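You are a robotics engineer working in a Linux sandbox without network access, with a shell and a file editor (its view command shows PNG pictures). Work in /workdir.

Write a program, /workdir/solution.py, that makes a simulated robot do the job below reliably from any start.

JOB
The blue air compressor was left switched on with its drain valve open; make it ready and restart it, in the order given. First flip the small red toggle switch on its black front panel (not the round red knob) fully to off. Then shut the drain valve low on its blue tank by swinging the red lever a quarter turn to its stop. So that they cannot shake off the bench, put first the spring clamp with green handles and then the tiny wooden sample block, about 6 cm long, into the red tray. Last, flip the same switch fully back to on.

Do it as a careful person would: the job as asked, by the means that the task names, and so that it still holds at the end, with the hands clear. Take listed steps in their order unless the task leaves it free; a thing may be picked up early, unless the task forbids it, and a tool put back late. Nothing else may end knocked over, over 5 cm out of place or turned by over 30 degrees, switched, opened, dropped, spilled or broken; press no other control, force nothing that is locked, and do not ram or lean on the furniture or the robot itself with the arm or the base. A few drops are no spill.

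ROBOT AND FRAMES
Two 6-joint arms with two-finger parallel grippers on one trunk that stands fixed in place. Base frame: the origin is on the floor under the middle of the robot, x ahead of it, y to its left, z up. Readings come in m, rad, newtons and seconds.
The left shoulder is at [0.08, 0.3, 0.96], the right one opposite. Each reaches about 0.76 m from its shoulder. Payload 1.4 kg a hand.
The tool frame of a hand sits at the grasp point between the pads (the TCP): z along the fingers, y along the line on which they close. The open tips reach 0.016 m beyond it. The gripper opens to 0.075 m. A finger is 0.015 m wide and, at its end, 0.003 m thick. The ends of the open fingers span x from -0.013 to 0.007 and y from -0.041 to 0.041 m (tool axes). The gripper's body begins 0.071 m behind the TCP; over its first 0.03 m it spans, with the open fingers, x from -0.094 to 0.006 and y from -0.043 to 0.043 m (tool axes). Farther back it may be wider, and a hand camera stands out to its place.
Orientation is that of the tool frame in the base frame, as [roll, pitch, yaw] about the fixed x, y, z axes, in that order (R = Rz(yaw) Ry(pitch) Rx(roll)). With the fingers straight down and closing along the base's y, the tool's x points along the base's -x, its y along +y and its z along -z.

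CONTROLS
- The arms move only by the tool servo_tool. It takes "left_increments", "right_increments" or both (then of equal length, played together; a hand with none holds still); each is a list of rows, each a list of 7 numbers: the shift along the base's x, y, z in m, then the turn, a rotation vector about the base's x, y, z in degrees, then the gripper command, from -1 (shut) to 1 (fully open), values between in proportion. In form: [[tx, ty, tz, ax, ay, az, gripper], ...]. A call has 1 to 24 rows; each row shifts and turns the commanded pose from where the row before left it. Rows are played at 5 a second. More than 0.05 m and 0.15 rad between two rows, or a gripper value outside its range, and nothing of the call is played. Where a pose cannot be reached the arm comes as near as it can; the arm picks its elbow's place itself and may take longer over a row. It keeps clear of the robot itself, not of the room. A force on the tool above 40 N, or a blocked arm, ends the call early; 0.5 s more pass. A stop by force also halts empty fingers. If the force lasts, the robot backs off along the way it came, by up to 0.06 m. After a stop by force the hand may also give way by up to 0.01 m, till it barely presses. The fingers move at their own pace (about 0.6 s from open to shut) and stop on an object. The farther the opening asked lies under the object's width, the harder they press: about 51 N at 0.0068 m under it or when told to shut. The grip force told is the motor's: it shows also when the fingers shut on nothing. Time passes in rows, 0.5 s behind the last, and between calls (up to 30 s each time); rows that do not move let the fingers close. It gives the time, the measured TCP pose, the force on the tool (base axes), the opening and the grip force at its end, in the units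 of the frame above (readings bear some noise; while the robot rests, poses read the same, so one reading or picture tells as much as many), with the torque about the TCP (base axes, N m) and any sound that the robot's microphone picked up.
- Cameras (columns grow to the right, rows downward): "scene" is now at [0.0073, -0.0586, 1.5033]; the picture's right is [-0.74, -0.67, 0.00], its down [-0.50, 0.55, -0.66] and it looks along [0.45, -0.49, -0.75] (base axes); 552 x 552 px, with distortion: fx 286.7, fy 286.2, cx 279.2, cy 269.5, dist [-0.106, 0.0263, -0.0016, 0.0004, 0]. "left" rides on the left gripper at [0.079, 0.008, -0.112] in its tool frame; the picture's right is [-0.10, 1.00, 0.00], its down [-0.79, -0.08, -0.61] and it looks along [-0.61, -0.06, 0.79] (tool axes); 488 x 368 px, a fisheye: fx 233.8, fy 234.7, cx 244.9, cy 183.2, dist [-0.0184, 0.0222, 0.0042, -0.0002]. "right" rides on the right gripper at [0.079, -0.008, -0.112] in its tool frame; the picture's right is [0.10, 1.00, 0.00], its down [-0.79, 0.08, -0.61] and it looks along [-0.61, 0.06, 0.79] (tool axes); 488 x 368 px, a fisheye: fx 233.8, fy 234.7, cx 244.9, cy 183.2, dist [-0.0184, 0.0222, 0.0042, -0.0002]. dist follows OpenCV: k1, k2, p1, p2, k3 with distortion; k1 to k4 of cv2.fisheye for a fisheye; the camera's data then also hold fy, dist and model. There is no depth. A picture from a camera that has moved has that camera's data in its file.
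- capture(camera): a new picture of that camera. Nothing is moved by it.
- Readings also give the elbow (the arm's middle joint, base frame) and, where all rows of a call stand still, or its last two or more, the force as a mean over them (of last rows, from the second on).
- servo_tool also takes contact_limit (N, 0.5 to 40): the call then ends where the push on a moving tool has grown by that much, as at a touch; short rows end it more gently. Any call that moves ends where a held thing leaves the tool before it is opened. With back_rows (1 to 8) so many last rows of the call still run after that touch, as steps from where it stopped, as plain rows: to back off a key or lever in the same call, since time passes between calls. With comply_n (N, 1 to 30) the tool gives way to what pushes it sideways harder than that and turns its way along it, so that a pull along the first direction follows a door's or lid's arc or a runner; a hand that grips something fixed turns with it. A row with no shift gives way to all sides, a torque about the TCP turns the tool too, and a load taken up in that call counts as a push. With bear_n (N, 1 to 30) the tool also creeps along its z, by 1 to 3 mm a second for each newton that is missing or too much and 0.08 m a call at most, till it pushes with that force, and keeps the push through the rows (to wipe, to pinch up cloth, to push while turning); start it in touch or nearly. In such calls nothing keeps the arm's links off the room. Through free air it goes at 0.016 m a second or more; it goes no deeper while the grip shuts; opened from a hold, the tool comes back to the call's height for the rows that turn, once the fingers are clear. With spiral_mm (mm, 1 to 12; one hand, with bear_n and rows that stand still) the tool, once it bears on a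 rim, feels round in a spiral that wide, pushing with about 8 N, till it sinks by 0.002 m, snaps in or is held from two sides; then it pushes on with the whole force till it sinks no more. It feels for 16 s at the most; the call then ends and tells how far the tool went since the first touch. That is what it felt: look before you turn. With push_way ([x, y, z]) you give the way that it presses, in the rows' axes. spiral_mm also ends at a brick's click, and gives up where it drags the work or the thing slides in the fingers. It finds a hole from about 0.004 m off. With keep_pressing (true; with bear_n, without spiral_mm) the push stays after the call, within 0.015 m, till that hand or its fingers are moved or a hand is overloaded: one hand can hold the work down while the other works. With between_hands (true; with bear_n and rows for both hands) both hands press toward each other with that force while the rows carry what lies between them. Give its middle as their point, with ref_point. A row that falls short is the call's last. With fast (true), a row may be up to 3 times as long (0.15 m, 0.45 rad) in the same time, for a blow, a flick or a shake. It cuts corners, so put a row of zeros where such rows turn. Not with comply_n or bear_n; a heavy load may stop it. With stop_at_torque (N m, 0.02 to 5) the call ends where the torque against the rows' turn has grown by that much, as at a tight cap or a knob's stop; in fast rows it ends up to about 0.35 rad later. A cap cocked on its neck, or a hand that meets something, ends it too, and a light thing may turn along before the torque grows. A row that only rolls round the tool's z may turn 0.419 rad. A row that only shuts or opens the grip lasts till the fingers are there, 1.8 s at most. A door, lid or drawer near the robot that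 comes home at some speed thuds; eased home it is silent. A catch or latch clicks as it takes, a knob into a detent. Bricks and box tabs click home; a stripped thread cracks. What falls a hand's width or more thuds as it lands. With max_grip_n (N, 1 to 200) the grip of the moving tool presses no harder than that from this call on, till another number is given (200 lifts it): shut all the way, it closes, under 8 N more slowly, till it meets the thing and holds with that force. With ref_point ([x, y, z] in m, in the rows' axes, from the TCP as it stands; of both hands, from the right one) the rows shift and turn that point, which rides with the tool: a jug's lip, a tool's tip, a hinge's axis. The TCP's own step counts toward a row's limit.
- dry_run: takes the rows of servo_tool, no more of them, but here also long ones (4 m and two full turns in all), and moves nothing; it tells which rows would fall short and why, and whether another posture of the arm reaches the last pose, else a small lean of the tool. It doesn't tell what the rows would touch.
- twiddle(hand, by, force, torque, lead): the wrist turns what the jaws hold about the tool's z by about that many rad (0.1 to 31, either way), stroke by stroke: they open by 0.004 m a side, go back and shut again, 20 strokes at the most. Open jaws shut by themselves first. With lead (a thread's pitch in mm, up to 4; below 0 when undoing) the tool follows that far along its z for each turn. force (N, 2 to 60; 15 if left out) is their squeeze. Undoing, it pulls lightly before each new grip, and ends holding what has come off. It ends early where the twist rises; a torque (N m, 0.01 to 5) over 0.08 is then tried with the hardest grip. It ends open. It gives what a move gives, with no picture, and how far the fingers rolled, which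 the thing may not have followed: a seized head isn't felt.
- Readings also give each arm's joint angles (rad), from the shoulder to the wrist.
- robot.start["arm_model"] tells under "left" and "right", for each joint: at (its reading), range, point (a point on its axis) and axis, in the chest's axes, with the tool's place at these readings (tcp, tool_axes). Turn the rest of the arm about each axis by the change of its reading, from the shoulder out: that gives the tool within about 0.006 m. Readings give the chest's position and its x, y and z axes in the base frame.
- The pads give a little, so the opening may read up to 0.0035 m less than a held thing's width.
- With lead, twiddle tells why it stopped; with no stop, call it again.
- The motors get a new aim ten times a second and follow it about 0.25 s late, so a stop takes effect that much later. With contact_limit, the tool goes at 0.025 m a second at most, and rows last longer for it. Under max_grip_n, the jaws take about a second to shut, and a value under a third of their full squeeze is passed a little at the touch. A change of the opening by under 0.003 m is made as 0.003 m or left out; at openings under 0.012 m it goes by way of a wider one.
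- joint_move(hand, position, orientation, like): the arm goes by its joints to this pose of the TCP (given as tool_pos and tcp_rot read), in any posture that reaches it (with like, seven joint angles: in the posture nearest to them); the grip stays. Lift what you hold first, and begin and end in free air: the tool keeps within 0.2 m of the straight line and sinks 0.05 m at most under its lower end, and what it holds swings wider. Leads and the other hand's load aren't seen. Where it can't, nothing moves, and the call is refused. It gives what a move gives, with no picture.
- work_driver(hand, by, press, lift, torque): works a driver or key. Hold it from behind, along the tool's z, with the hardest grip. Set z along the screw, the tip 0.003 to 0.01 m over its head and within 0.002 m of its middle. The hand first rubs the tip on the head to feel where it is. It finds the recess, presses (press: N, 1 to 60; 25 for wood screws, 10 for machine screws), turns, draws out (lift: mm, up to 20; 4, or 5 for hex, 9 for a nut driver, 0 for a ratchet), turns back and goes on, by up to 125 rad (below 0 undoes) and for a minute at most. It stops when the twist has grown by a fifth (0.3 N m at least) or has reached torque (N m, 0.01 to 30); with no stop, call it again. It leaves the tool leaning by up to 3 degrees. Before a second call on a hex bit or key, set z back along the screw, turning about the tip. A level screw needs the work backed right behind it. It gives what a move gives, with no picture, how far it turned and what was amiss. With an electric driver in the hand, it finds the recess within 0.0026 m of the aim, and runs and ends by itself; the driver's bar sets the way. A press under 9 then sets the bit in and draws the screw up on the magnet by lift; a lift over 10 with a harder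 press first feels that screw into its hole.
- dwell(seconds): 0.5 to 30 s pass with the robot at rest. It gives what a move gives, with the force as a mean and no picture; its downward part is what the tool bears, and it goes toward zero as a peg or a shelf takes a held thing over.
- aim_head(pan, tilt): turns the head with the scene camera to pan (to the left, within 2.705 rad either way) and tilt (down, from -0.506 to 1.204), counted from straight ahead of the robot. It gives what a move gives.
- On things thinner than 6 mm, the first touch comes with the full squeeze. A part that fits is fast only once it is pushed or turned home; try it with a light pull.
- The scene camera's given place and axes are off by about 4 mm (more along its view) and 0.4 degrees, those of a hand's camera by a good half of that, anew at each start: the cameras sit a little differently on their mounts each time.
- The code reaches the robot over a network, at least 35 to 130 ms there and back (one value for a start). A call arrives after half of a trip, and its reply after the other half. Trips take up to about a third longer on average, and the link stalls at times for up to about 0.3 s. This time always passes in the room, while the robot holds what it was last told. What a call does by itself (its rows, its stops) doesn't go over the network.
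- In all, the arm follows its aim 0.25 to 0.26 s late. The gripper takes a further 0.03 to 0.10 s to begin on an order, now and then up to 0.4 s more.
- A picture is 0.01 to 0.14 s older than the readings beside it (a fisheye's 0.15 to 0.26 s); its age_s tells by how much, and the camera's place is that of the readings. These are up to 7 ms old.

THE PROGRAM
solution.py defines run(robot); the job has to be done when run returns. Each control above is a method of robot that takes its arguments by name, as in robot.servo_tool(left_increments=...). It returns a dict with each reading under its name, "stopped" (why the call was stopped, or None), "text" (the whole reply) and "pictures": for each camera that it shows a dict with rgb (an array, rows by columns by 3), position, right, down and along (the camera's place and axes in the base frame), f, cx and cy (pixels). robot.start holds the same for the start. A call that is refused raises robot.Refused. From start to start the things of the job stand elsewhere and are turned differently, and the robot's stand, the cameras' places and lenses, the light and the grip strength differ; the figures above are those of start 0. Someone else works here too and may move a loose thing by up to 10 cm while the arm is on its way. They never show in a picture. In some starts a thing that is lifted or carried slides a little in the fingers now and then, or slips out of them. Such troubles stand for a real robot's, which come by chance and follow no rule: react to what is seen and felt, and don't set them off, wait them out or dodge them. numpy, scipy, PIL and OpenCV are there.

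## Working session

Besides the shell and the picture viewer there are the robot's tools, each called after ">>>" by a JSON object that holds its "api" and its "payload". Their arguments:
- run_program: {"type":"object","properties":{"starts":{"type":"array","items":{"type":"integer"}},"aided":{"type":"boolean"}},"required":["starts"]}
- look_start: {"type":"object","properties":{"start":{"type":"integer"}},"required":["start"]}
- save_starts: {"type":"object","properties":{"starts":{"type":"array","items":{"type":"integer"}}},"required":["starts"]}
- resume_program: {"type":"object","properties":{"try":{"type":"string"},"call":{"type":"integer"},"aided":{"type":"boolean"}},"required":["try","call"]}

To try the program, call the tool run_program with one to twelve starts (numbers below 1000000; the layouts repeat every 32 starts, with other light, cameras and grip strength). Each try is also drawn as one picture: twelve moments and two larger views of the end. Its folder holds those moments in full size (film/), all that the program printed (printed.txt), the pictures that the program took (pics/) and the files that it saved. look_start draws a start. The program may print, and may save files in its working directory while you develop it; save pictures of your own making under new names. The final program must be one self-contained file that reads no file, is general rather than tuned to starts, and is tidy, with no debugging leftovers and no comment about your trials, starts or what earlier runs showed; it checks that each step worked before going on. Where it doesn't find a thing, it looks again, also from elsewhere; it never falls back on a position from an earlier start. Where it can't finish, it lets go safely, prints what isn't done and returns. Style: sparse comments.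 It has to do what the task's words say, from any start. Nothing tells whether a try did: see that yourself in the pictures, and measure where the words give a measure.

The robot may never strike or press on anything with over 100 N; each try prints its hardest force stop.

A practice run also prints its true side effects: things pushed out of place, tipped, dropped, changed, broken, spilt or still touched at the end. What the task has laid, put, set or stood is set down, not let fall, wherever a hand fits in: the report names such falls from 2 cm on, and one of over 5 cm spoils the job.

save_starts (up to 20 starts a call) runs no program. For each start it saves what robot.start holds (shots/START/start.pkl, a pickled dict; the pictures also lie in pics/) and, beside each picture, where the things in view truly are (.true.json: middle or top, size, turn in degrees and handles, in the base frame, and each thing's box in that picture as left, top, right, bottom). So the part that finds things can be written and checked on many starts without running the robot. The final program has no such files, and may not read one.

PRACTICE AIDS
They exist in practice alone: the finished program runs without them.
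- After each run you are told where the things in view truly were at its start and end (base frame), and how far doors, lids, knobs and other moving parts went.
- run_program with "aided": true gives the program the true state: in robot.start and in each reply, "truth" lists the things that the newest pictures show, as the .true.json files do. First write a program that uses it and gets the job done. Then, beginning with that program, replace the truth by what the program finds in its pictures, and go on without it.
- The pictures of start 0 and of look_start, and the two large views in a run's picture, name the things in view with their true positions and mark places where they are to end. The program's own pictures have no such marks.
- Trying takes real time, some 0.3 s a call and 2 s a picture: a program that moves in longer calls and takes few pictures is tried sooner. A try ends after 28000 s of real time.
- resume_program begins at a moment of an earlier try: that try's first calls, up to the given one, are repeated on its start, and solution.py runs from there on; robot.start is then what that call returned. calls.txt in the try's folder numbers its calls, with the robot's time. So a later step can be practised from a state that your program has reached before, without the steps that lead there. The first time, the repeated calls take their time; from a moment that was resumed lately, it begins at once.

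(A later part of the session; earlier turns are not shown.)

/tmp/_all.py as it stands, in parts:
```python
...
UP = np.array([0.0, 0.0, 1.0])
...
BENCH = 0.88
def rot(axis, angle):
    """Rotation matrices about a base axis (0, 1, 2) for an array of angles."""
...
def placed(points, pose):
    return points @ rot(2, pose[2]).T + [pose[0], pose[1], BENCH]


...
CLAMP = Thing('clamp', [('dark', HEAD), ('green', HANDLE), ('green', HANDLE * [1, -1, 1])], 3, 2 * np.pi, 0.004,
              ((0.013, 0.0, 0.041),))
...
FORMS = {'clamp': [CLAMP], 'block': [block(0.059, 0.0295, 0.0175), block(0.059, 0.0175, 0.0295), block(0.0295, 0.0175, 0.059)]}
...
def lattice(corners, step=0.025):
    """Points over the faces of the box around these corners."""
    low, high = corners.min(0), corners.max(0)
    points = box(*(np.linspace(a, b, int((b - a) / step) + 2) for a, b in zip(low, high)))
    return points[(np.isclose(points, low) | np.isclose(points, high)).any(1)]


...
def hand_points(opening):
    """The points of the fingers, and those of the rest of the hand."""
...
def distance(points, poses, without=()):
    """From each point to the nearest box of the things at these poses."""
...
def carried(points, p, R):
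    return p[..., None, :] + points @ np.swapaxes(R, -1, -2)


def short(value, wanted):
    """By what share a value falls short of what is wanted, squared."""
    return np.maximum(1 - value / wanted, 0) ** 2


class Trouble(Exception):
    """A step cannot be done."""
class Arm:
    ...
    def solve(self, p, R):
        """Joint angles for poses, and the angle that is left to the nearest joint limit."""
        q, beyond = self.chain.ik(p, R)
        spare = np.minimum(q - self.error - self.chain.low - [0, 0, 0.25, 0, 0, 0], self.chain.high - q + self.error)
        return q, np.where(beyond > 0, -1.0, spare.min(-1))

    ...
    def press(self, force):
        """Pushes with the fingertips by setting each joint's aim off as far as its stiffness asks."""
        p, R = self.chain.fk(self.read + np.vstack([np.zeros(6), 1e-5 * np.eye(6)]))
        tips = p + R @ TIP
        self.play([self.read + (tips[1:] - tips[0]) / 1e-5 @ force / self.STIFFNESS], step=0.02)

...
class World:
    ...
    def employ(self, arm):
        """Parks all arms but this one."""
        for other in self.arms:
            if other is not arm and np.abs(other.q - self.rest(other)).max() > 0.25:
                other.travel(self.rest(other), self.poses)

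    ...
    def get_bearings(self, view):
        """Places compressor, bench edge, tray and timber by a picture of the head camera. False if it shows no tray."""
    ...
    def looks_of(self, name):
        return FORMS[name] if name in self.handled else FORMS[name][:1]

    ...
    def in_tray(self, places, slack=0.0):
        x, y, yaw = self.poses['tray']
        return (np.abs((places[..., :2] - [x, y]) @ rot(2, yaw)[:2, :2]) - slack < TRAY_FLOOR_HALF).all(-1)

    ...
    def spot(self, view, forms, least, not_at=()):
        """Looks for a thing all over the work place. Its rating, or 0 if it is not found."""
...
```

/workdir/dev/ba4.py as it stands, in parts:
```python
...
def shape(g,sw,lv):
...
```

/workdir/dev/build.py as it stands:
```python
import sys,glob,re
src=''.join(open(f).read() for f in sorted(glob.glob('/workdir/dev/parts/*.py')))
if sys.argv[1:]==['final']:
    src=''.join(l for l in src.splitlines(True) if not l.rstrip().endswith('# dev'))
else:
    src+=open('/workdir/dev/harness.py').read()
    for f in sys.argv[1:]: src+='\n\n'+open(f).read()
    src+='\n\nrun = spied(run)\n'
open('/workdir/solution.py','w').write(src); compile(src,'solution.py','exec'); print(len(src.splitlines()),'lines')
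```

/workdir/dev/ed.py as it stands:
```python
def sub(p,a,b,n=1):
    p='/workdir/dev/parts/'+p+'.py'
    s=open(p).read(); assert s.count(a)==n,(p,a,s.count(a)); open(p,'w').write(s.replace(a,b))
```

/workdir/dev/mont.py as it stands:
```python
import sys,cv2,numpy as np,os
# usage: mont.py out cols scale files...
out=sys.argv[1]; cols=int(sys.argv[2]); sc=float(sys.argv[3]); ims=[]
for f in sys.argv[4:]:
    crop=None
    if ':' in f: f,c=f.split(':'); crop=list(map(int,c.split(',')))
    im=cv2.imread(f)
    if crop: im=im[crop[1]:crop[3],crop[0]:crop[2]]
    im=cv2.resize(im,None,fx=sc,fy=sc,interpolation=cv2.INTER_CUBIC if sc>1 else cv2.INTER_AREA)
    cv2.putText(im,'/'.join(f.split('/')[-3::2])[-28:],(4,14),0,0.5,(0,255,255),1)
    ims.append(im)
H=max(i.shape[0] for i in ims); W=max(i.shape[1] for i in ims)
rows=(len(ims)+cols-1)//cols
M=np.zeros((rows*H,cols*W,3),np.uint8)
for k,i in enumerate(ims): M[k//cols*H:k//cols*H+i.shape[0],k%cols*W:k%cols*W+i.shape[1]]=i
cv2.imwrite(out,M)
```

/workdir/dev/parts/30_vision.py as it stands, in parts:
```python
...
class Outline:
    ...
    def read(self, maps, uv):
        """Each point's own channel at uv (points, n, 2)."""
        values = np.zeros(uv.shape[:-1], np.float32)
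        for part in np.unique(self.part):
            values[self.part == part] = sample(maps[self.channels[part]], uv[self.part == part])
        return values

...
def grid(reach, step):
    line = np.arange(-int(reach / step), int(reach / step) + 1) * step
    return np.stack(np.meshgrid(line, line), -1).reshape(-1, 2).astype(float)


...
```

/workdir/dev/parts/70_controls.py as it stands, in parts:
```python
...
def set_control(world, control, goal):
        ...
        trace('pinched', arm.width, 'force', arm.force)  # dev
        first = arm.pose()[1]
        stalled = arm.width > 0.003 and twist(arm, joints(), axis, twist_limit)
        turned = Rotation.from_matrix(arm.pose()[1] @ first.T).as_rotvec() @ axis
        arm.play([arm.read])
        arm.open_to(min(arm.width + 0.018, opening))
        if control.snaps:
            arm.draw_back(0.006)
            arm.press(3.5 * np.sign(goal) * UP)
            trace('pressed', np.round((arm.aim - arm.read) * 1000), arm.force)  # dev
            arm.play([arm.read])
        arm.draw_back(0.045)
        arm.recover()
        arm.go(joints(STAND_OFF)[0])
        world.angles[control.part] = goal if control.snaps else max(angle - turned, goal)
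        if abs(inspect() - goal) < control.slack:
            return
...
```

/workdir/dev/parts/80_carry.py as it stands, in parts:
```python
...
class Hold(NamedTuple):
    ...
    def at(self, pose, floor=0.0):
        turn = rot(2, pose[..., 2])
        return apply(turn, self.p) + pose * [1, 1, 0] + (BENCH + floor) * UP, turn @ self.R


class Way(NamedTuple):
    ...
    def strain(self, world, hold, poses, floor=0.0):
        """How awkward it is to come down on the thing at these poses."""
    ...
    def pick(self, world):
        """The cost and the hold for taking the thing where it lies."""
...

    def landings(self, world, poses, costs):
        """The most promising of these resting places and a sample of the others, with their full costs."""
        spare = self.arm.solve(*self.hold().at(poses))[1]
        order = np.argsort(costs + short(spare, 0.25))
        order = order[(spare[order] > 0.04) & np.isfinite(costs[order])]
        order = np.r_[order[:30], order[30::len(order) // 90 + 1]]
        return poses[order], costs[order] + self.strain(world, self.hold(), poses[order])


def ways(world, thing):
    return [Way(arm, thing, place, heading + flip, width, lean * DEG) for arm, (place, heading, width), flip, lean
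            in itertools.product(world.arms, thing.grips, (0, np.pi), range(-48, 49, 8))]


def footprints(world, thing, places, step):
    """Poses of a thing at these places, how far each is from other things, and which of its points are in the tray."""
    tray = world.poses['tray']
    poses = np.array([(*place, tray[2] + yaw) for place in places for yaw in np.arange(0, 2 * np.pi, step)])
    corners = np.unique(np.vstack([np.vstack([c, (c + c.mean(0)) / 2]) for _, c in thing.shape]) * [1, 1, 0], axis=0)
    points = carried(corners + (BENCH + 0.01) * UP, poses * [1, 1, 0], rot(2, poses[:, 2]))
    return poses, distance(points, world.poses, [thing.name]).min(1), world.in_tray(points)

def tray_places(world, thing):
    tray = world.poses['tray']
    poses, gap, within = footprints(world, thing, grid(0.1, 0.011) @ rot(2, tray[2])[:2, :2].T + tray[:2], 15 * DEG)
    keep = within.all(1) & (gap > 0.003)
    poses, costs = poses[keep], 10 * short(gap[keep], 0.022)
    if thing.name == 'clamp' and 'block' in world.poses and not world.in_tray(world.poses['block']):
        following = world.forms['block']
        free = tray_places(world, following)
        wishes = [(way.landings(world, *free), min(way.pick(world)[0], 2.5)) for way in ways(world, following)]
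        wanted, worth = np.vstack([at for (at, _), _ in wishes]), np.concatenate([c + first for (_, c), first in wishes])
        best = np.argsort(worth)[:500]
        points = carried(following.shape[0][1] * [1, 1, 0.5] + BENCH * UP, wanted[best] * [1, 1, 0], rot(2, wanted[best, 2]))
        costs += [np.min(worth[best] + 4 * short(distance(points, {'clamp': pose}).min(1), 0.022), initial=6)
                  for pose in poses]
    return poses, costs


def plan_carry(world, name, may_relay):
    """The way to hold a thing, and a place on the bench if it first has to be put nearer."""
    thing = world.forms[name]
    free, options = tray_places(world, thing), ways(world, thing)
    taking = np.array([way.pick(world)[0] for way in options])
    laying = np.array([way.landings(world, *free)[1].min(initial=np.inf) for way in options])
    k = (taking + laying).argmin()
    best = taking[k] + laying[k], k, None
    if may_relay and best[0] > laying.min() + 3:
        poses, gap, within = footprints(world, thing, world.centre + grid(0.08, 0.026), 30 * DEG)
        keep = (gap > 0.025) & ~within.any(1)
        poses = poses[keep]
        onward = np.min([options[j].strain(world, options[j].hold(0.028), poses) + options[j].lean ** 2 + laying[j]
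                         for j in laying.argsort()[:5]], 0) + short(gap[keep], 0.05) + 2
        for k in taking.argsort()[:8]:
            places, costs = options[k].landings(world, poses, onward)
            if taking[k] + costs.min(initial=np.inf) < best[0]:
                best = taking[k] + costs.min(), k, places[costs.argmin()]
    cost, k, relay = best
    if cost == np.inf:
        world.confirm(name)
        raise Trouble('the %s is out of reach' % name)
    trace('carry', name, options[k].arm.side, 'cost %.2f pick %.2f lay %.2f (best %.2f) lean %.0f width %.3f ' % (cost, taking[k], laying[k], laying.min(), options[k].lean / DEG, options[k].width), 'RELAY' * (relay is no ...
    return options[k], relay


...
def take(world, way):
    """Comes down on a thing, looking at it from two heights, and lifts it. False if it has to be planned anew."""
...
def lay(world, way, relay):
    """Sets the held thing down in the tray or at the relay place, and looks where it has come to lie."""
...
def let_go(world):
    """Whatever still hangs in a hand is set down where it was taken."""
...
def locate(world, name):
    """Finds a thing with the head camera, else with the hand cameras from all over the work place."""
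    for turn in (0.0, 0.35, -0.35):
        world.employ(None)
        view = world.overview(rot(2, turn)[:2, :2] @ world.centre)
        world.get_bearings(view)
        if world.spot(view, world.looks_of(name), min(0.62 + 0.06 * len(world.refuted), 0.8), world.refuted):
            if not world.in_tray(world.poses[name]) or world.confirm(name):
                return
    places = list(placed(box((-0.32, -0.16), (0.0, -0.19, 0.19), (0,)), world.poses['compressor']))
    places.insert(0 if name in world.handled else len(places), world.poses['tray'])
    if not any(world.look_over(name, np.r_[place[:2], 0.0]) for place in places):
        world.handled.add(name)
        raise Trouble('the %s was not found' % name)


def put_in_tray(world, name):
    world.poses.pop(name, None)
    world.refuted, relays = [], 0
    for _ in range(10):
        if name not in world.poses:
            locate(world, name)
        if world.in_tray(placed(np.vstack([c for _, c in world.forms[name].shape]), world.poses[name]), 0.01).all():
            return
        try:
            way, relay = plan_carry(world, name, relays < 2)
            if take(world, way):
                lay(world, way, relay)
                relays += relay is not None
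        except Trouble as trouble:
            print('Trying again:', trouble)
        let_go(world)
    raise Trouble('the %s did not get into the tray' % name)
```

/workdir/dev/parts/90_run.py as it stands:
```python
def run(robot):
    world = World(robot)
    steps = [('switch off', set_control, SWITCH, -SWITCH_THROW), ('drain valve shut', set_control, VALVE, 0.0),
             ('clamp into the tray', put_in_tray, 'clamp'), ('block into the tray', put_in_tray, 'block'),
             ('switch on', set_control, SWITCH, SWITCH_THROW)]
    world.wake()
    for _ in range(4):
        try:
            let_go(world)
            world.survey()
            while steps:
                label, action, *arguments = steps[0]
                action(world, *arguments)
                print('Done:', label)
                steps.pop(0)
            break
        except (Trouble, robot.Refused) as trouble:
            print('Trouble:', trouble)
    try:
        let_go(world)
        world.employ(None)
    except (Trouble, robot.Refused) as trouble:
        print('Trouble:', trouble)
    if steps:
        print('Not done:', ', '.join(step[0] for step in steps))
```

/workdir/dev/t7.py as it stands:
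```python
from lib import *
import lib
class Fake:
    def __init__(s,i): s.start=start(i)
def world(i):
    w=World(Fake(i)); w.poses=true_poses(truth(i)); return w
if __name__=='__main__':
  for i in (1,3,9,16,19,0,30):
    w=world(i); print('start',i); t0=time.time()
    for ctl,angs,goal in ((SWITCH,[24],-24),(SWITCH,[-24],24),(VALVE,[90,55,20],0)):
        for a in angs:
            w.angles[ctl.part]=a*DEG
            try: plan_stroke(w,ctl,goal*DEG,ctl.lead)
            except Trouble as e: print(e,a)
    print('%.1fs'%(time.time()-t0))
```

```bash
cd /workdir/dev; python - <<'EOF'
from ed import sub
s=open('parts/80_carry.py').read()
a=s.index("    def landings(self"); b=s.index("def ways(world")
s=s[:a]+'''    def landings(self, world, poses, costs):
        """The most promising of these resting places, no two nearly the same, with their full costs."""
        hold = self.hold()
        p, R = hold.at(poses)
        spare = self.arm.solve(p, R)[1]
        fine = np.flatnonzero((spare > 0.04) & np.isfinite(costs))
        gap = distance(carried(np.vstack(hand_points(hold.opening))[::3], p[fine], R[fine]), world.poses,
                       [self.thing.name, 'compressor']).min(1)
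        guess = (costs + short(spare, 0.25))[fine] + 4 * short(gap, 0.02)
        order = fine[distinct(poses[fine], np.where(gap > 0, guess, np.inf), 60)]
        return poses[order], costs[order] + self.strain(world, hold, poses[order])


def distinct(poses, costs, count):
    """Indices of the cheapest poses, of those that are nearly the same only one."""
    order = np.argsort(costs)[:np.isfinite(costs).sum()]
    first = np.unique(np.round(poses[order] / [0.02, 0.02, 0.6]), axis=0, return_index=True)[1]
    return order[np.sort(first)[:count]]


'''+s[b:]
a=s.index("    if thing.name == 'clamp' and 'block' in world.poses"); b=s.index("    return poses, costs\n")
s=s[:a]+'''    if thing is CLAMP:  # it has to leave room for the block
        following = world.forms.get('block', FORMS['block'][0])
        free, wanted, worth = tray_places(world, following), [], []
        for way in ways(world, following):
            places, prices = way.landings(world, *free)
            wanted.append(places * [1, 1, 0] + np.outer(places[:, 2] % np.pi, UP))
            worth.append(prices + (min(way.pick(world)[0], 2.5) if 'block' in world.poses else 0))
        wanted, worth = np.vstack(wanted), np.concatenate(worth)
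        best = distinct(wanted, worth, 400)
        points = carried(lattice(following.shape[0][1] * [1, 1, 0.5]) + BENCH * UP, wanted[best] * [1, 1, 0], rot(2, wanted[best, 2]))
        costs += [np.min(worth[best] + 12 * short(distance(points, {'clamp': pose}).min(1), 0.026), initial=15) for pose in poses]
'''+s[b:]
open('parts/80_carry.py','w').write(s)
sub('70_controls',"arm.press(3.5 *","arm.press(4.5 *")
EOF
export OMP_NUM_THREADS=1; python t10.py "range(16)" > /tmp/o0 2>&1 & cd /workdir/dev; python t10.py "range(16,32)" > /tmp/o1 2>&1; wait; cat /tmp/o0 /tmp/o1 | sed 's/pick/p/g;s/lean/l/g;s/clamp/C/g;s/block/B/g' | cut -c1-170
```

```text
0  | C r p 0.3 l 8 gap 20 f 12 r 23 | B r p 0.4 l -24 gap 23 f 14 r 23 look 0.29 6.9s
1  | C l p 0.4 l -24 gap 6 f 25 r 28 | B r p 0.4 l -24 gap 30 f 20 r 27 look 0.59 5.9s
2  | C r p 1.1 l -32 gap 16 f 13 r 15 | B r p 1.2 l -24 gap 16 f 17 r 26 look 0.41 5.4s
3  | C r p 0.9 l -32 gap 16 f 13 r 21 | B r p 0.8 l -24 gap 16 f 17 r 26 look 0.41 5.8s
4  | C r p 0.7 l -40 gap 16 f 13 r 17 | B r p 1.0 l -32 gap 16 f 15 r 15 look 0.47 5.8s
5  | C l p 0.5 l -32 gap 6 f 14 r 20 | B l p 1.1 l -40 gap 38 f 29 r 25 look 0.59 4.6s
6  | C l p 0.5 l -32 gap 16 f 13 r 14 | B r p 1.7 l 8 gap 18 f 10 r 17 look 0.40 7.3s
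7  | C l p 0.2 l -8 RELAY | C l p 0.7 l -40 gap 16 f 13 r 17 | B l p 0.7 l -16 gap 22 f 14 r 27 look 0.35 6.6s
8  | C l p 0.2 l -8 RELAY | C r p 0.4 l 16 gap 22 f 13 r 10 | B r p 0.7 l -16 gap 22 f 14 r 27 look 0.41 7.8s
9  | C r p 0.4 l -24 gap 16 f 13 r 26 | B r p 0.8 l -24 gap 21 f 11 r 21 look 0.29 6.0s
10  | C r p 0.2 l -8 gap 16 f 14 r 32 | B r p 0.7 l -40 RELAY | B r p 0.6 l 0 gap 22 f 16 r 41 look 0.33 7.7s
11  | C l p 0.5 l -32 gap 6 f 14 r 20 | B l p 0.7 l -40 gap 38 f 29 r 25 look 0.59 5.8s
12  | C l p 0.4 l -24 gap 22 f 4 r 22 | B l p 0.5 l -32 gap 25 f 13 r 21 look 0.35 4.4s
13  | C r p 0.8 l -24 gap 20 f 8 r 19 | B r p 1.4 l -32 gap 24 f 6 r 17 look 0.29 5.6s
14  | C r p 1.3 l -40 gap 6 f 36 r 21 | B r p 0.3 l -16 gap 29 f 16 r 36 look 0.41 6.2s
15  | C r p 0.8 l -32 gap 16 f 13 r 22 | B r p 0.8 l -24 gap 22 f 11 r 21 look 0.41 5.9s
16  | C r p 0.3 l -16 gap 16 f 13 r 30 | B r p 0.7 l -16 gap 22 f 14 r 27 look 0.13 7.3s
17  | C l p 0.4 l -24 gap 22 f 11 r 19 | B l p 0.5 l -32 gap 17 f 13 r 24 look 0.29 5.7s
18  | C r p 0.9 l -32 gap 16 f 13 r 14 | B r p 0.7 l -8 gap 22 f 21 r 34 look 0.26 8.1s
19  | C r p 1.0 l -32 gap 16 f 13 r 14 | B r p 0.7 l -16 gap 22 f 14 r 27 look 0.26 7.5s
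20  | C r p 0.5 l -32 gap 22 f 3 r 15 | B r p 1.6 l -40 gap 18 f 12 r 14 look 0.59 5.6s
21  | C l p 0.2 l -8 RELAY | C r p 0.4 l -24 gap 22 f 11 r 19 | B r p 0.3 l -16 gap 21 f 8 r 27 look 0.26 10.6s
22  | C l p 0.2 l 0 RELAY | C r p 0.5 l -24 gap 22 f 4 r 22 | B r p 0.5 l -32 gap 19 f 10 r 17 look 0.41 8.1s
23  | C r p 0.8 l -24 gap 16 f 13 r 26 | B r p 0.8 l -24 gap 21 f 11 r 21 look 0.26 6.1s
24  | C r p 0.4 l -24 gap 17 f 3 r 19 | B r p 0.5 l -32 gap 20 f 13 r 22 look 0.28 5.8s
25  | C l p 0.3 l -16 RELAY | C r p 0.4 l -24 gap 22 f 4 r 22 | B r p 0.8 l -24 gap 19 f 13 r 26 look 0.41 8.8s
26  | C l p 0.7 l -40 gap 6 f 44 r 21 | B l p 0.6 l -24 gap 26 f 14 r 23 look 0.59 4.9s
27  | C l p 0.6 l 32 RELAY | C r p 0.4 l -24 gap 20 f 8 r 19 | B r p 0.4 l -24 gap 20 f 16 r 26 look 0.29 8.3s
28  | C l p 0.4 l -24 RELAY | C r p 0.4 l -24 gap 22 f 4 r 22 | B r p 0.8 l -24 gap 19 f 13 r 26 look 0.41 8.8s
29  | C l p 0.9 l -32 gap 6 f 14 r 20 | B r p 0.4 l -24 gap 30 f 20 r 27 look 0.59 5.6s
30  | C l p 0.4 l -24 RELAY | C r p 0.2 l -8 gap 20 f 5 r 29 | B r p 0.7 l -24 gap 18 f 20 r 26 look 0.41 8.1s
31  | C l p 0.5 l -32 RELAY | C r p 0.3 l -16 gap 22 f 6 r 27 | B r p 1.5 l -24 gap 19 f 13 r 26 look 0.32 7.7s
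```

```bash
cd /workdir/dev; python - <<'EOF'
from ed import sub
sub('80_carry',"grid(0.1, 0.011) @ rot","grid(0.1, 0.0075) @ rot")
sub('80_carry',"poses, costs = poses[keep], 10 * short(gap[keep], 0.022)","poses, costs = poses[keep], tightness(gap[keep])")
sub('80_carry',"12 * short(distance(points, {'clamp': pose}).min(1), 0.026), initial=15)","tightness(distance(points, {'clamp': pose}).min(1)), initial=15)")
sub('80_carry',"def tray_places(world, thing):","""def tightness(gap):
    return 8 * short(gap, 0.022) + 10 * short(gap, 0.012)


def tray_places(world, thing):""")
EOF
export OMP_NUM_THREADS=1; python t10.py "[1,5,11,14,26,29,2,4]" > /tmp/o0 2>&1 & cd /workdir/dev; python t10.py "[20,22,24,25,12,13,6,31]" > /tmp/o1 2>&1; wait; cat /tmp/o0 /tmp/o1 | sed 's/pick/p/g;s/lean/l/g;s/clamp/C/g;s/block/B/g' | cut -c1-170; python mont.py /tmp/a.png 1 1 /tmp/m4.png /tmp/m31.png
```

```text
1  | C l p 0.5 l -32 gap 16 f 13 r 22 | B l p 0.9 l -32 gap 17 f 8 r 14 look 0.59 6.9s
5  | C l p 0.3 l 16 gap 16 f 12 r 8 | B l p 1.4 l -48 gap 14 f 5 r 14 look 0.59 5.4s
11  | C l p 1.2 l -48 gap 12 f 10 r 8 | B l p 0.4 l -24 gap 19 f 10 r 22 look 0.59 6.9s
14  | C l p 0.3 l -16 RELAY | C r p 0.4 l -24 gap 22 f 4 r 22 | B r p 1.1 l -24 gap 24 f 16 r 25 look 0.41 10.8s
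26  | C l p 1.2 l -48 gap 12 f 10 r 8 | B l p 0.6 l -24 gap 19 f 10 r 22 look 0.59 6.1s
29  | C l p 1.5 l 40 gap 30 f 26 r 11 | B r p 1.2 l -24 gap 14 f 7 r 22 look 0.59 6.7s
2  | C r p 1.0 l -40 gap 36 f 36 r 20 | B r p 1.0 l -8 gap 14 f 13 r 30 look 0.41 6.8s
4  | C r p 0.7 l -40 gap 16 f 13 r 17 | B r p 1.0 l -32 gap 21 f 16 r 14 look 0.47 7.3s
20  | C l p 0.3 l 16 gap 16 f 12 r 8 | B l p 1.3 l -32 gap 21 f 8 r 14 look 0.59 7.3s
22  | C l p 0.2 l 0 RELAY | C r p 1.2 l -48 gap 30 f 28 r 16 | B r p 1.0 l -8 gap 14 f 13 r 30 look 0.41 10.8s
24  | C r p 0.4 l -24 gap 22 f 24 r 19 | B r p 2.2 l -8 gap 16 f 13 r 33 look 0.28 7.4s
25  | C l p 0.3 l -16 RELAY | C r p 1.2 l -48 gap 30 f 28 r 16 | B r p 0.7 l -8 gap 14 f 13 r 30 look 0.41 10.8s
12  | C l p 0.7 l -40 gap 23 f 21 r 22 | B l p 1.5 l -8 gap 21 f 16 r 33 look 0.35 5.9s
13  | C r p 0.8 l -24 gap 20 f 6 r 19 | B r p 1.4 l -32 gap 24 f 15 r 16 look 0.29 7.2s
6  | C l p 0.3 l -8 RELAY | C r p 0.4 l -24 gap 23 f 21 r 30 | B r p 1.9 l 0 gap 21 f 10 r 39 look 0.40 14.5s
31  | C l p 0.5 l -32 RELAY | C r p 0.3 l -16 gap 16 f 13 r 24 | B r p 1.1 l -40 gap 17 f 11 r 18 look 0.32 11.0s
```

View /tmp/a.png

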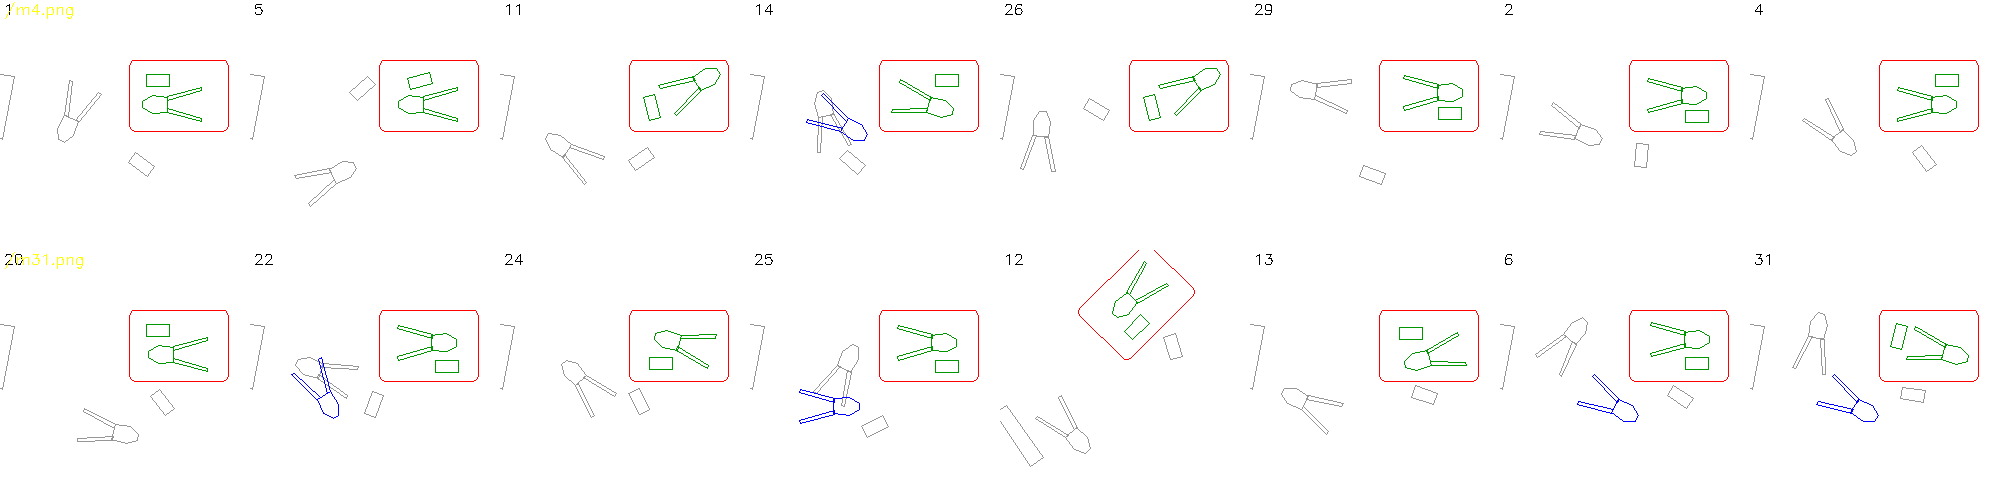

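```bash
cd /workdir/dev; python - <<'EOF'
from ed import sub
sub('80_carry',"""    k = (taking + laying).argmin()
    best =""","""    if laying.min() == np.inf and name == 'block' and 'clamp' in world.poses:
        return plan_carry(world, 'clamp', False)  # to make room
    k = (taking + laying).argmin()
    best =""")
s=open('parts/80_carry.py').read()
a=s.index("def put_in_tray(world")
s=s[:a]+'''def stowed(world, name):
    if name not in world.poses:
        locate(world, name)
    return world.in_tray(placed(np.vstack([c for _, c in world.forms[name].shape]), world.poses[name]), 0.01).all()


def put_in_tray(world, *names):
    """Sees to it that these things lie in the tray, one after the other."""
    world.refuted, relays = [], 0
    locate(world, names[-1])
    for _ in range(10):
        name = next((name for name in names if not stowed(world, name)), None)
        if name is None:
            return
        try:
            way, relay = plan_carry(world, name, relays < 2)
            if take(world, way):
                lay(world, way, relay)
                relays += relay is not None
        except Trouble as trouble:
            print('Trying again:', trouble)
        let_go(world)
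    raise Trouble('the %s did not get into the tray' % names[-1])
'''
open('parts/80_carry.py','w').write(s)
sub('80_carry',"""    for turn in (0.0, 0.35, -0.35):
        world.employ(None)
""","""    world.employ(None)
    world.poses.pop(name, None)
    for turn in (0.0, 0.35, -0.35):
        world.employ(None)
""")
sub('80_carry',"""        world.get_bearings(view)
""","""        world.get_bearings(view)
        for other in FORMS.keys() - {name}:
            world.spot(view, world.looks_of(other), 0.8)
""")
sub('90_run',"put_in_tray, 'block')","put_in_tray, 'clamp', 'block')")
EOF
sed -n '/^def locate/,/^def stowed/p' parts/80_carry.py; cd ..; python dev/build.py
```

```text
def locate(world, name):
    """Finds a thing with the head camera, else with the hand cameras from all over the work place."""
    world.employ(None)
    world.poses.pop(name, None)
    for turn in (0.0, 0.35, -0.35):
        world.employ(None)
        view = world.overview(rot(2, turn)[:2, :2] @ world.centre)
        world.get_bearings(view)
        for other in FORMS.keys() - {name}:
            world.spot(view, world.looks_of(other), 0.8)
        if world.spot(view, world.looks_of(name), min(0.62 + 0.06 * len(world.refuted), 0.8), world.refuted):
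            if not world.in_tray(world.poses[name]) or world.confirm(name):
                return
    places = list(placed(box((-0.32, -0.16), (0.0, -0.19, 0.19), (0,)), world.poses['compressor']))
    places.insert(0 if name in world.handled else len(places), world.poses['tray'])
    if not any(world.look_over(name, np.r_[place[:2], 0.0]) for place in places):
        world.handled.add(name)
        raise Trouble('the %s was not found' % name)


def stowed(world, name):
1597 lines
```

```bash
cd /workdir && wc -l solution.py dev/parts/*
```

```text
  1597 solution.py
    15 dev/parts/00_head.py
    75 dev/parts/10_kin.py
    95 dev/parts/20_shapes.py
   309 dev/parts/30_vision.py
    73 dev/parts/40_room.py
   230 dev/parts/50_arm.py
   233 dev/parts/60_world.py
   140 dev/parts/70_controls.py
   305 dev/parts/80_carry.py
    27 dev/parts/90_run.py
  3099 total
```

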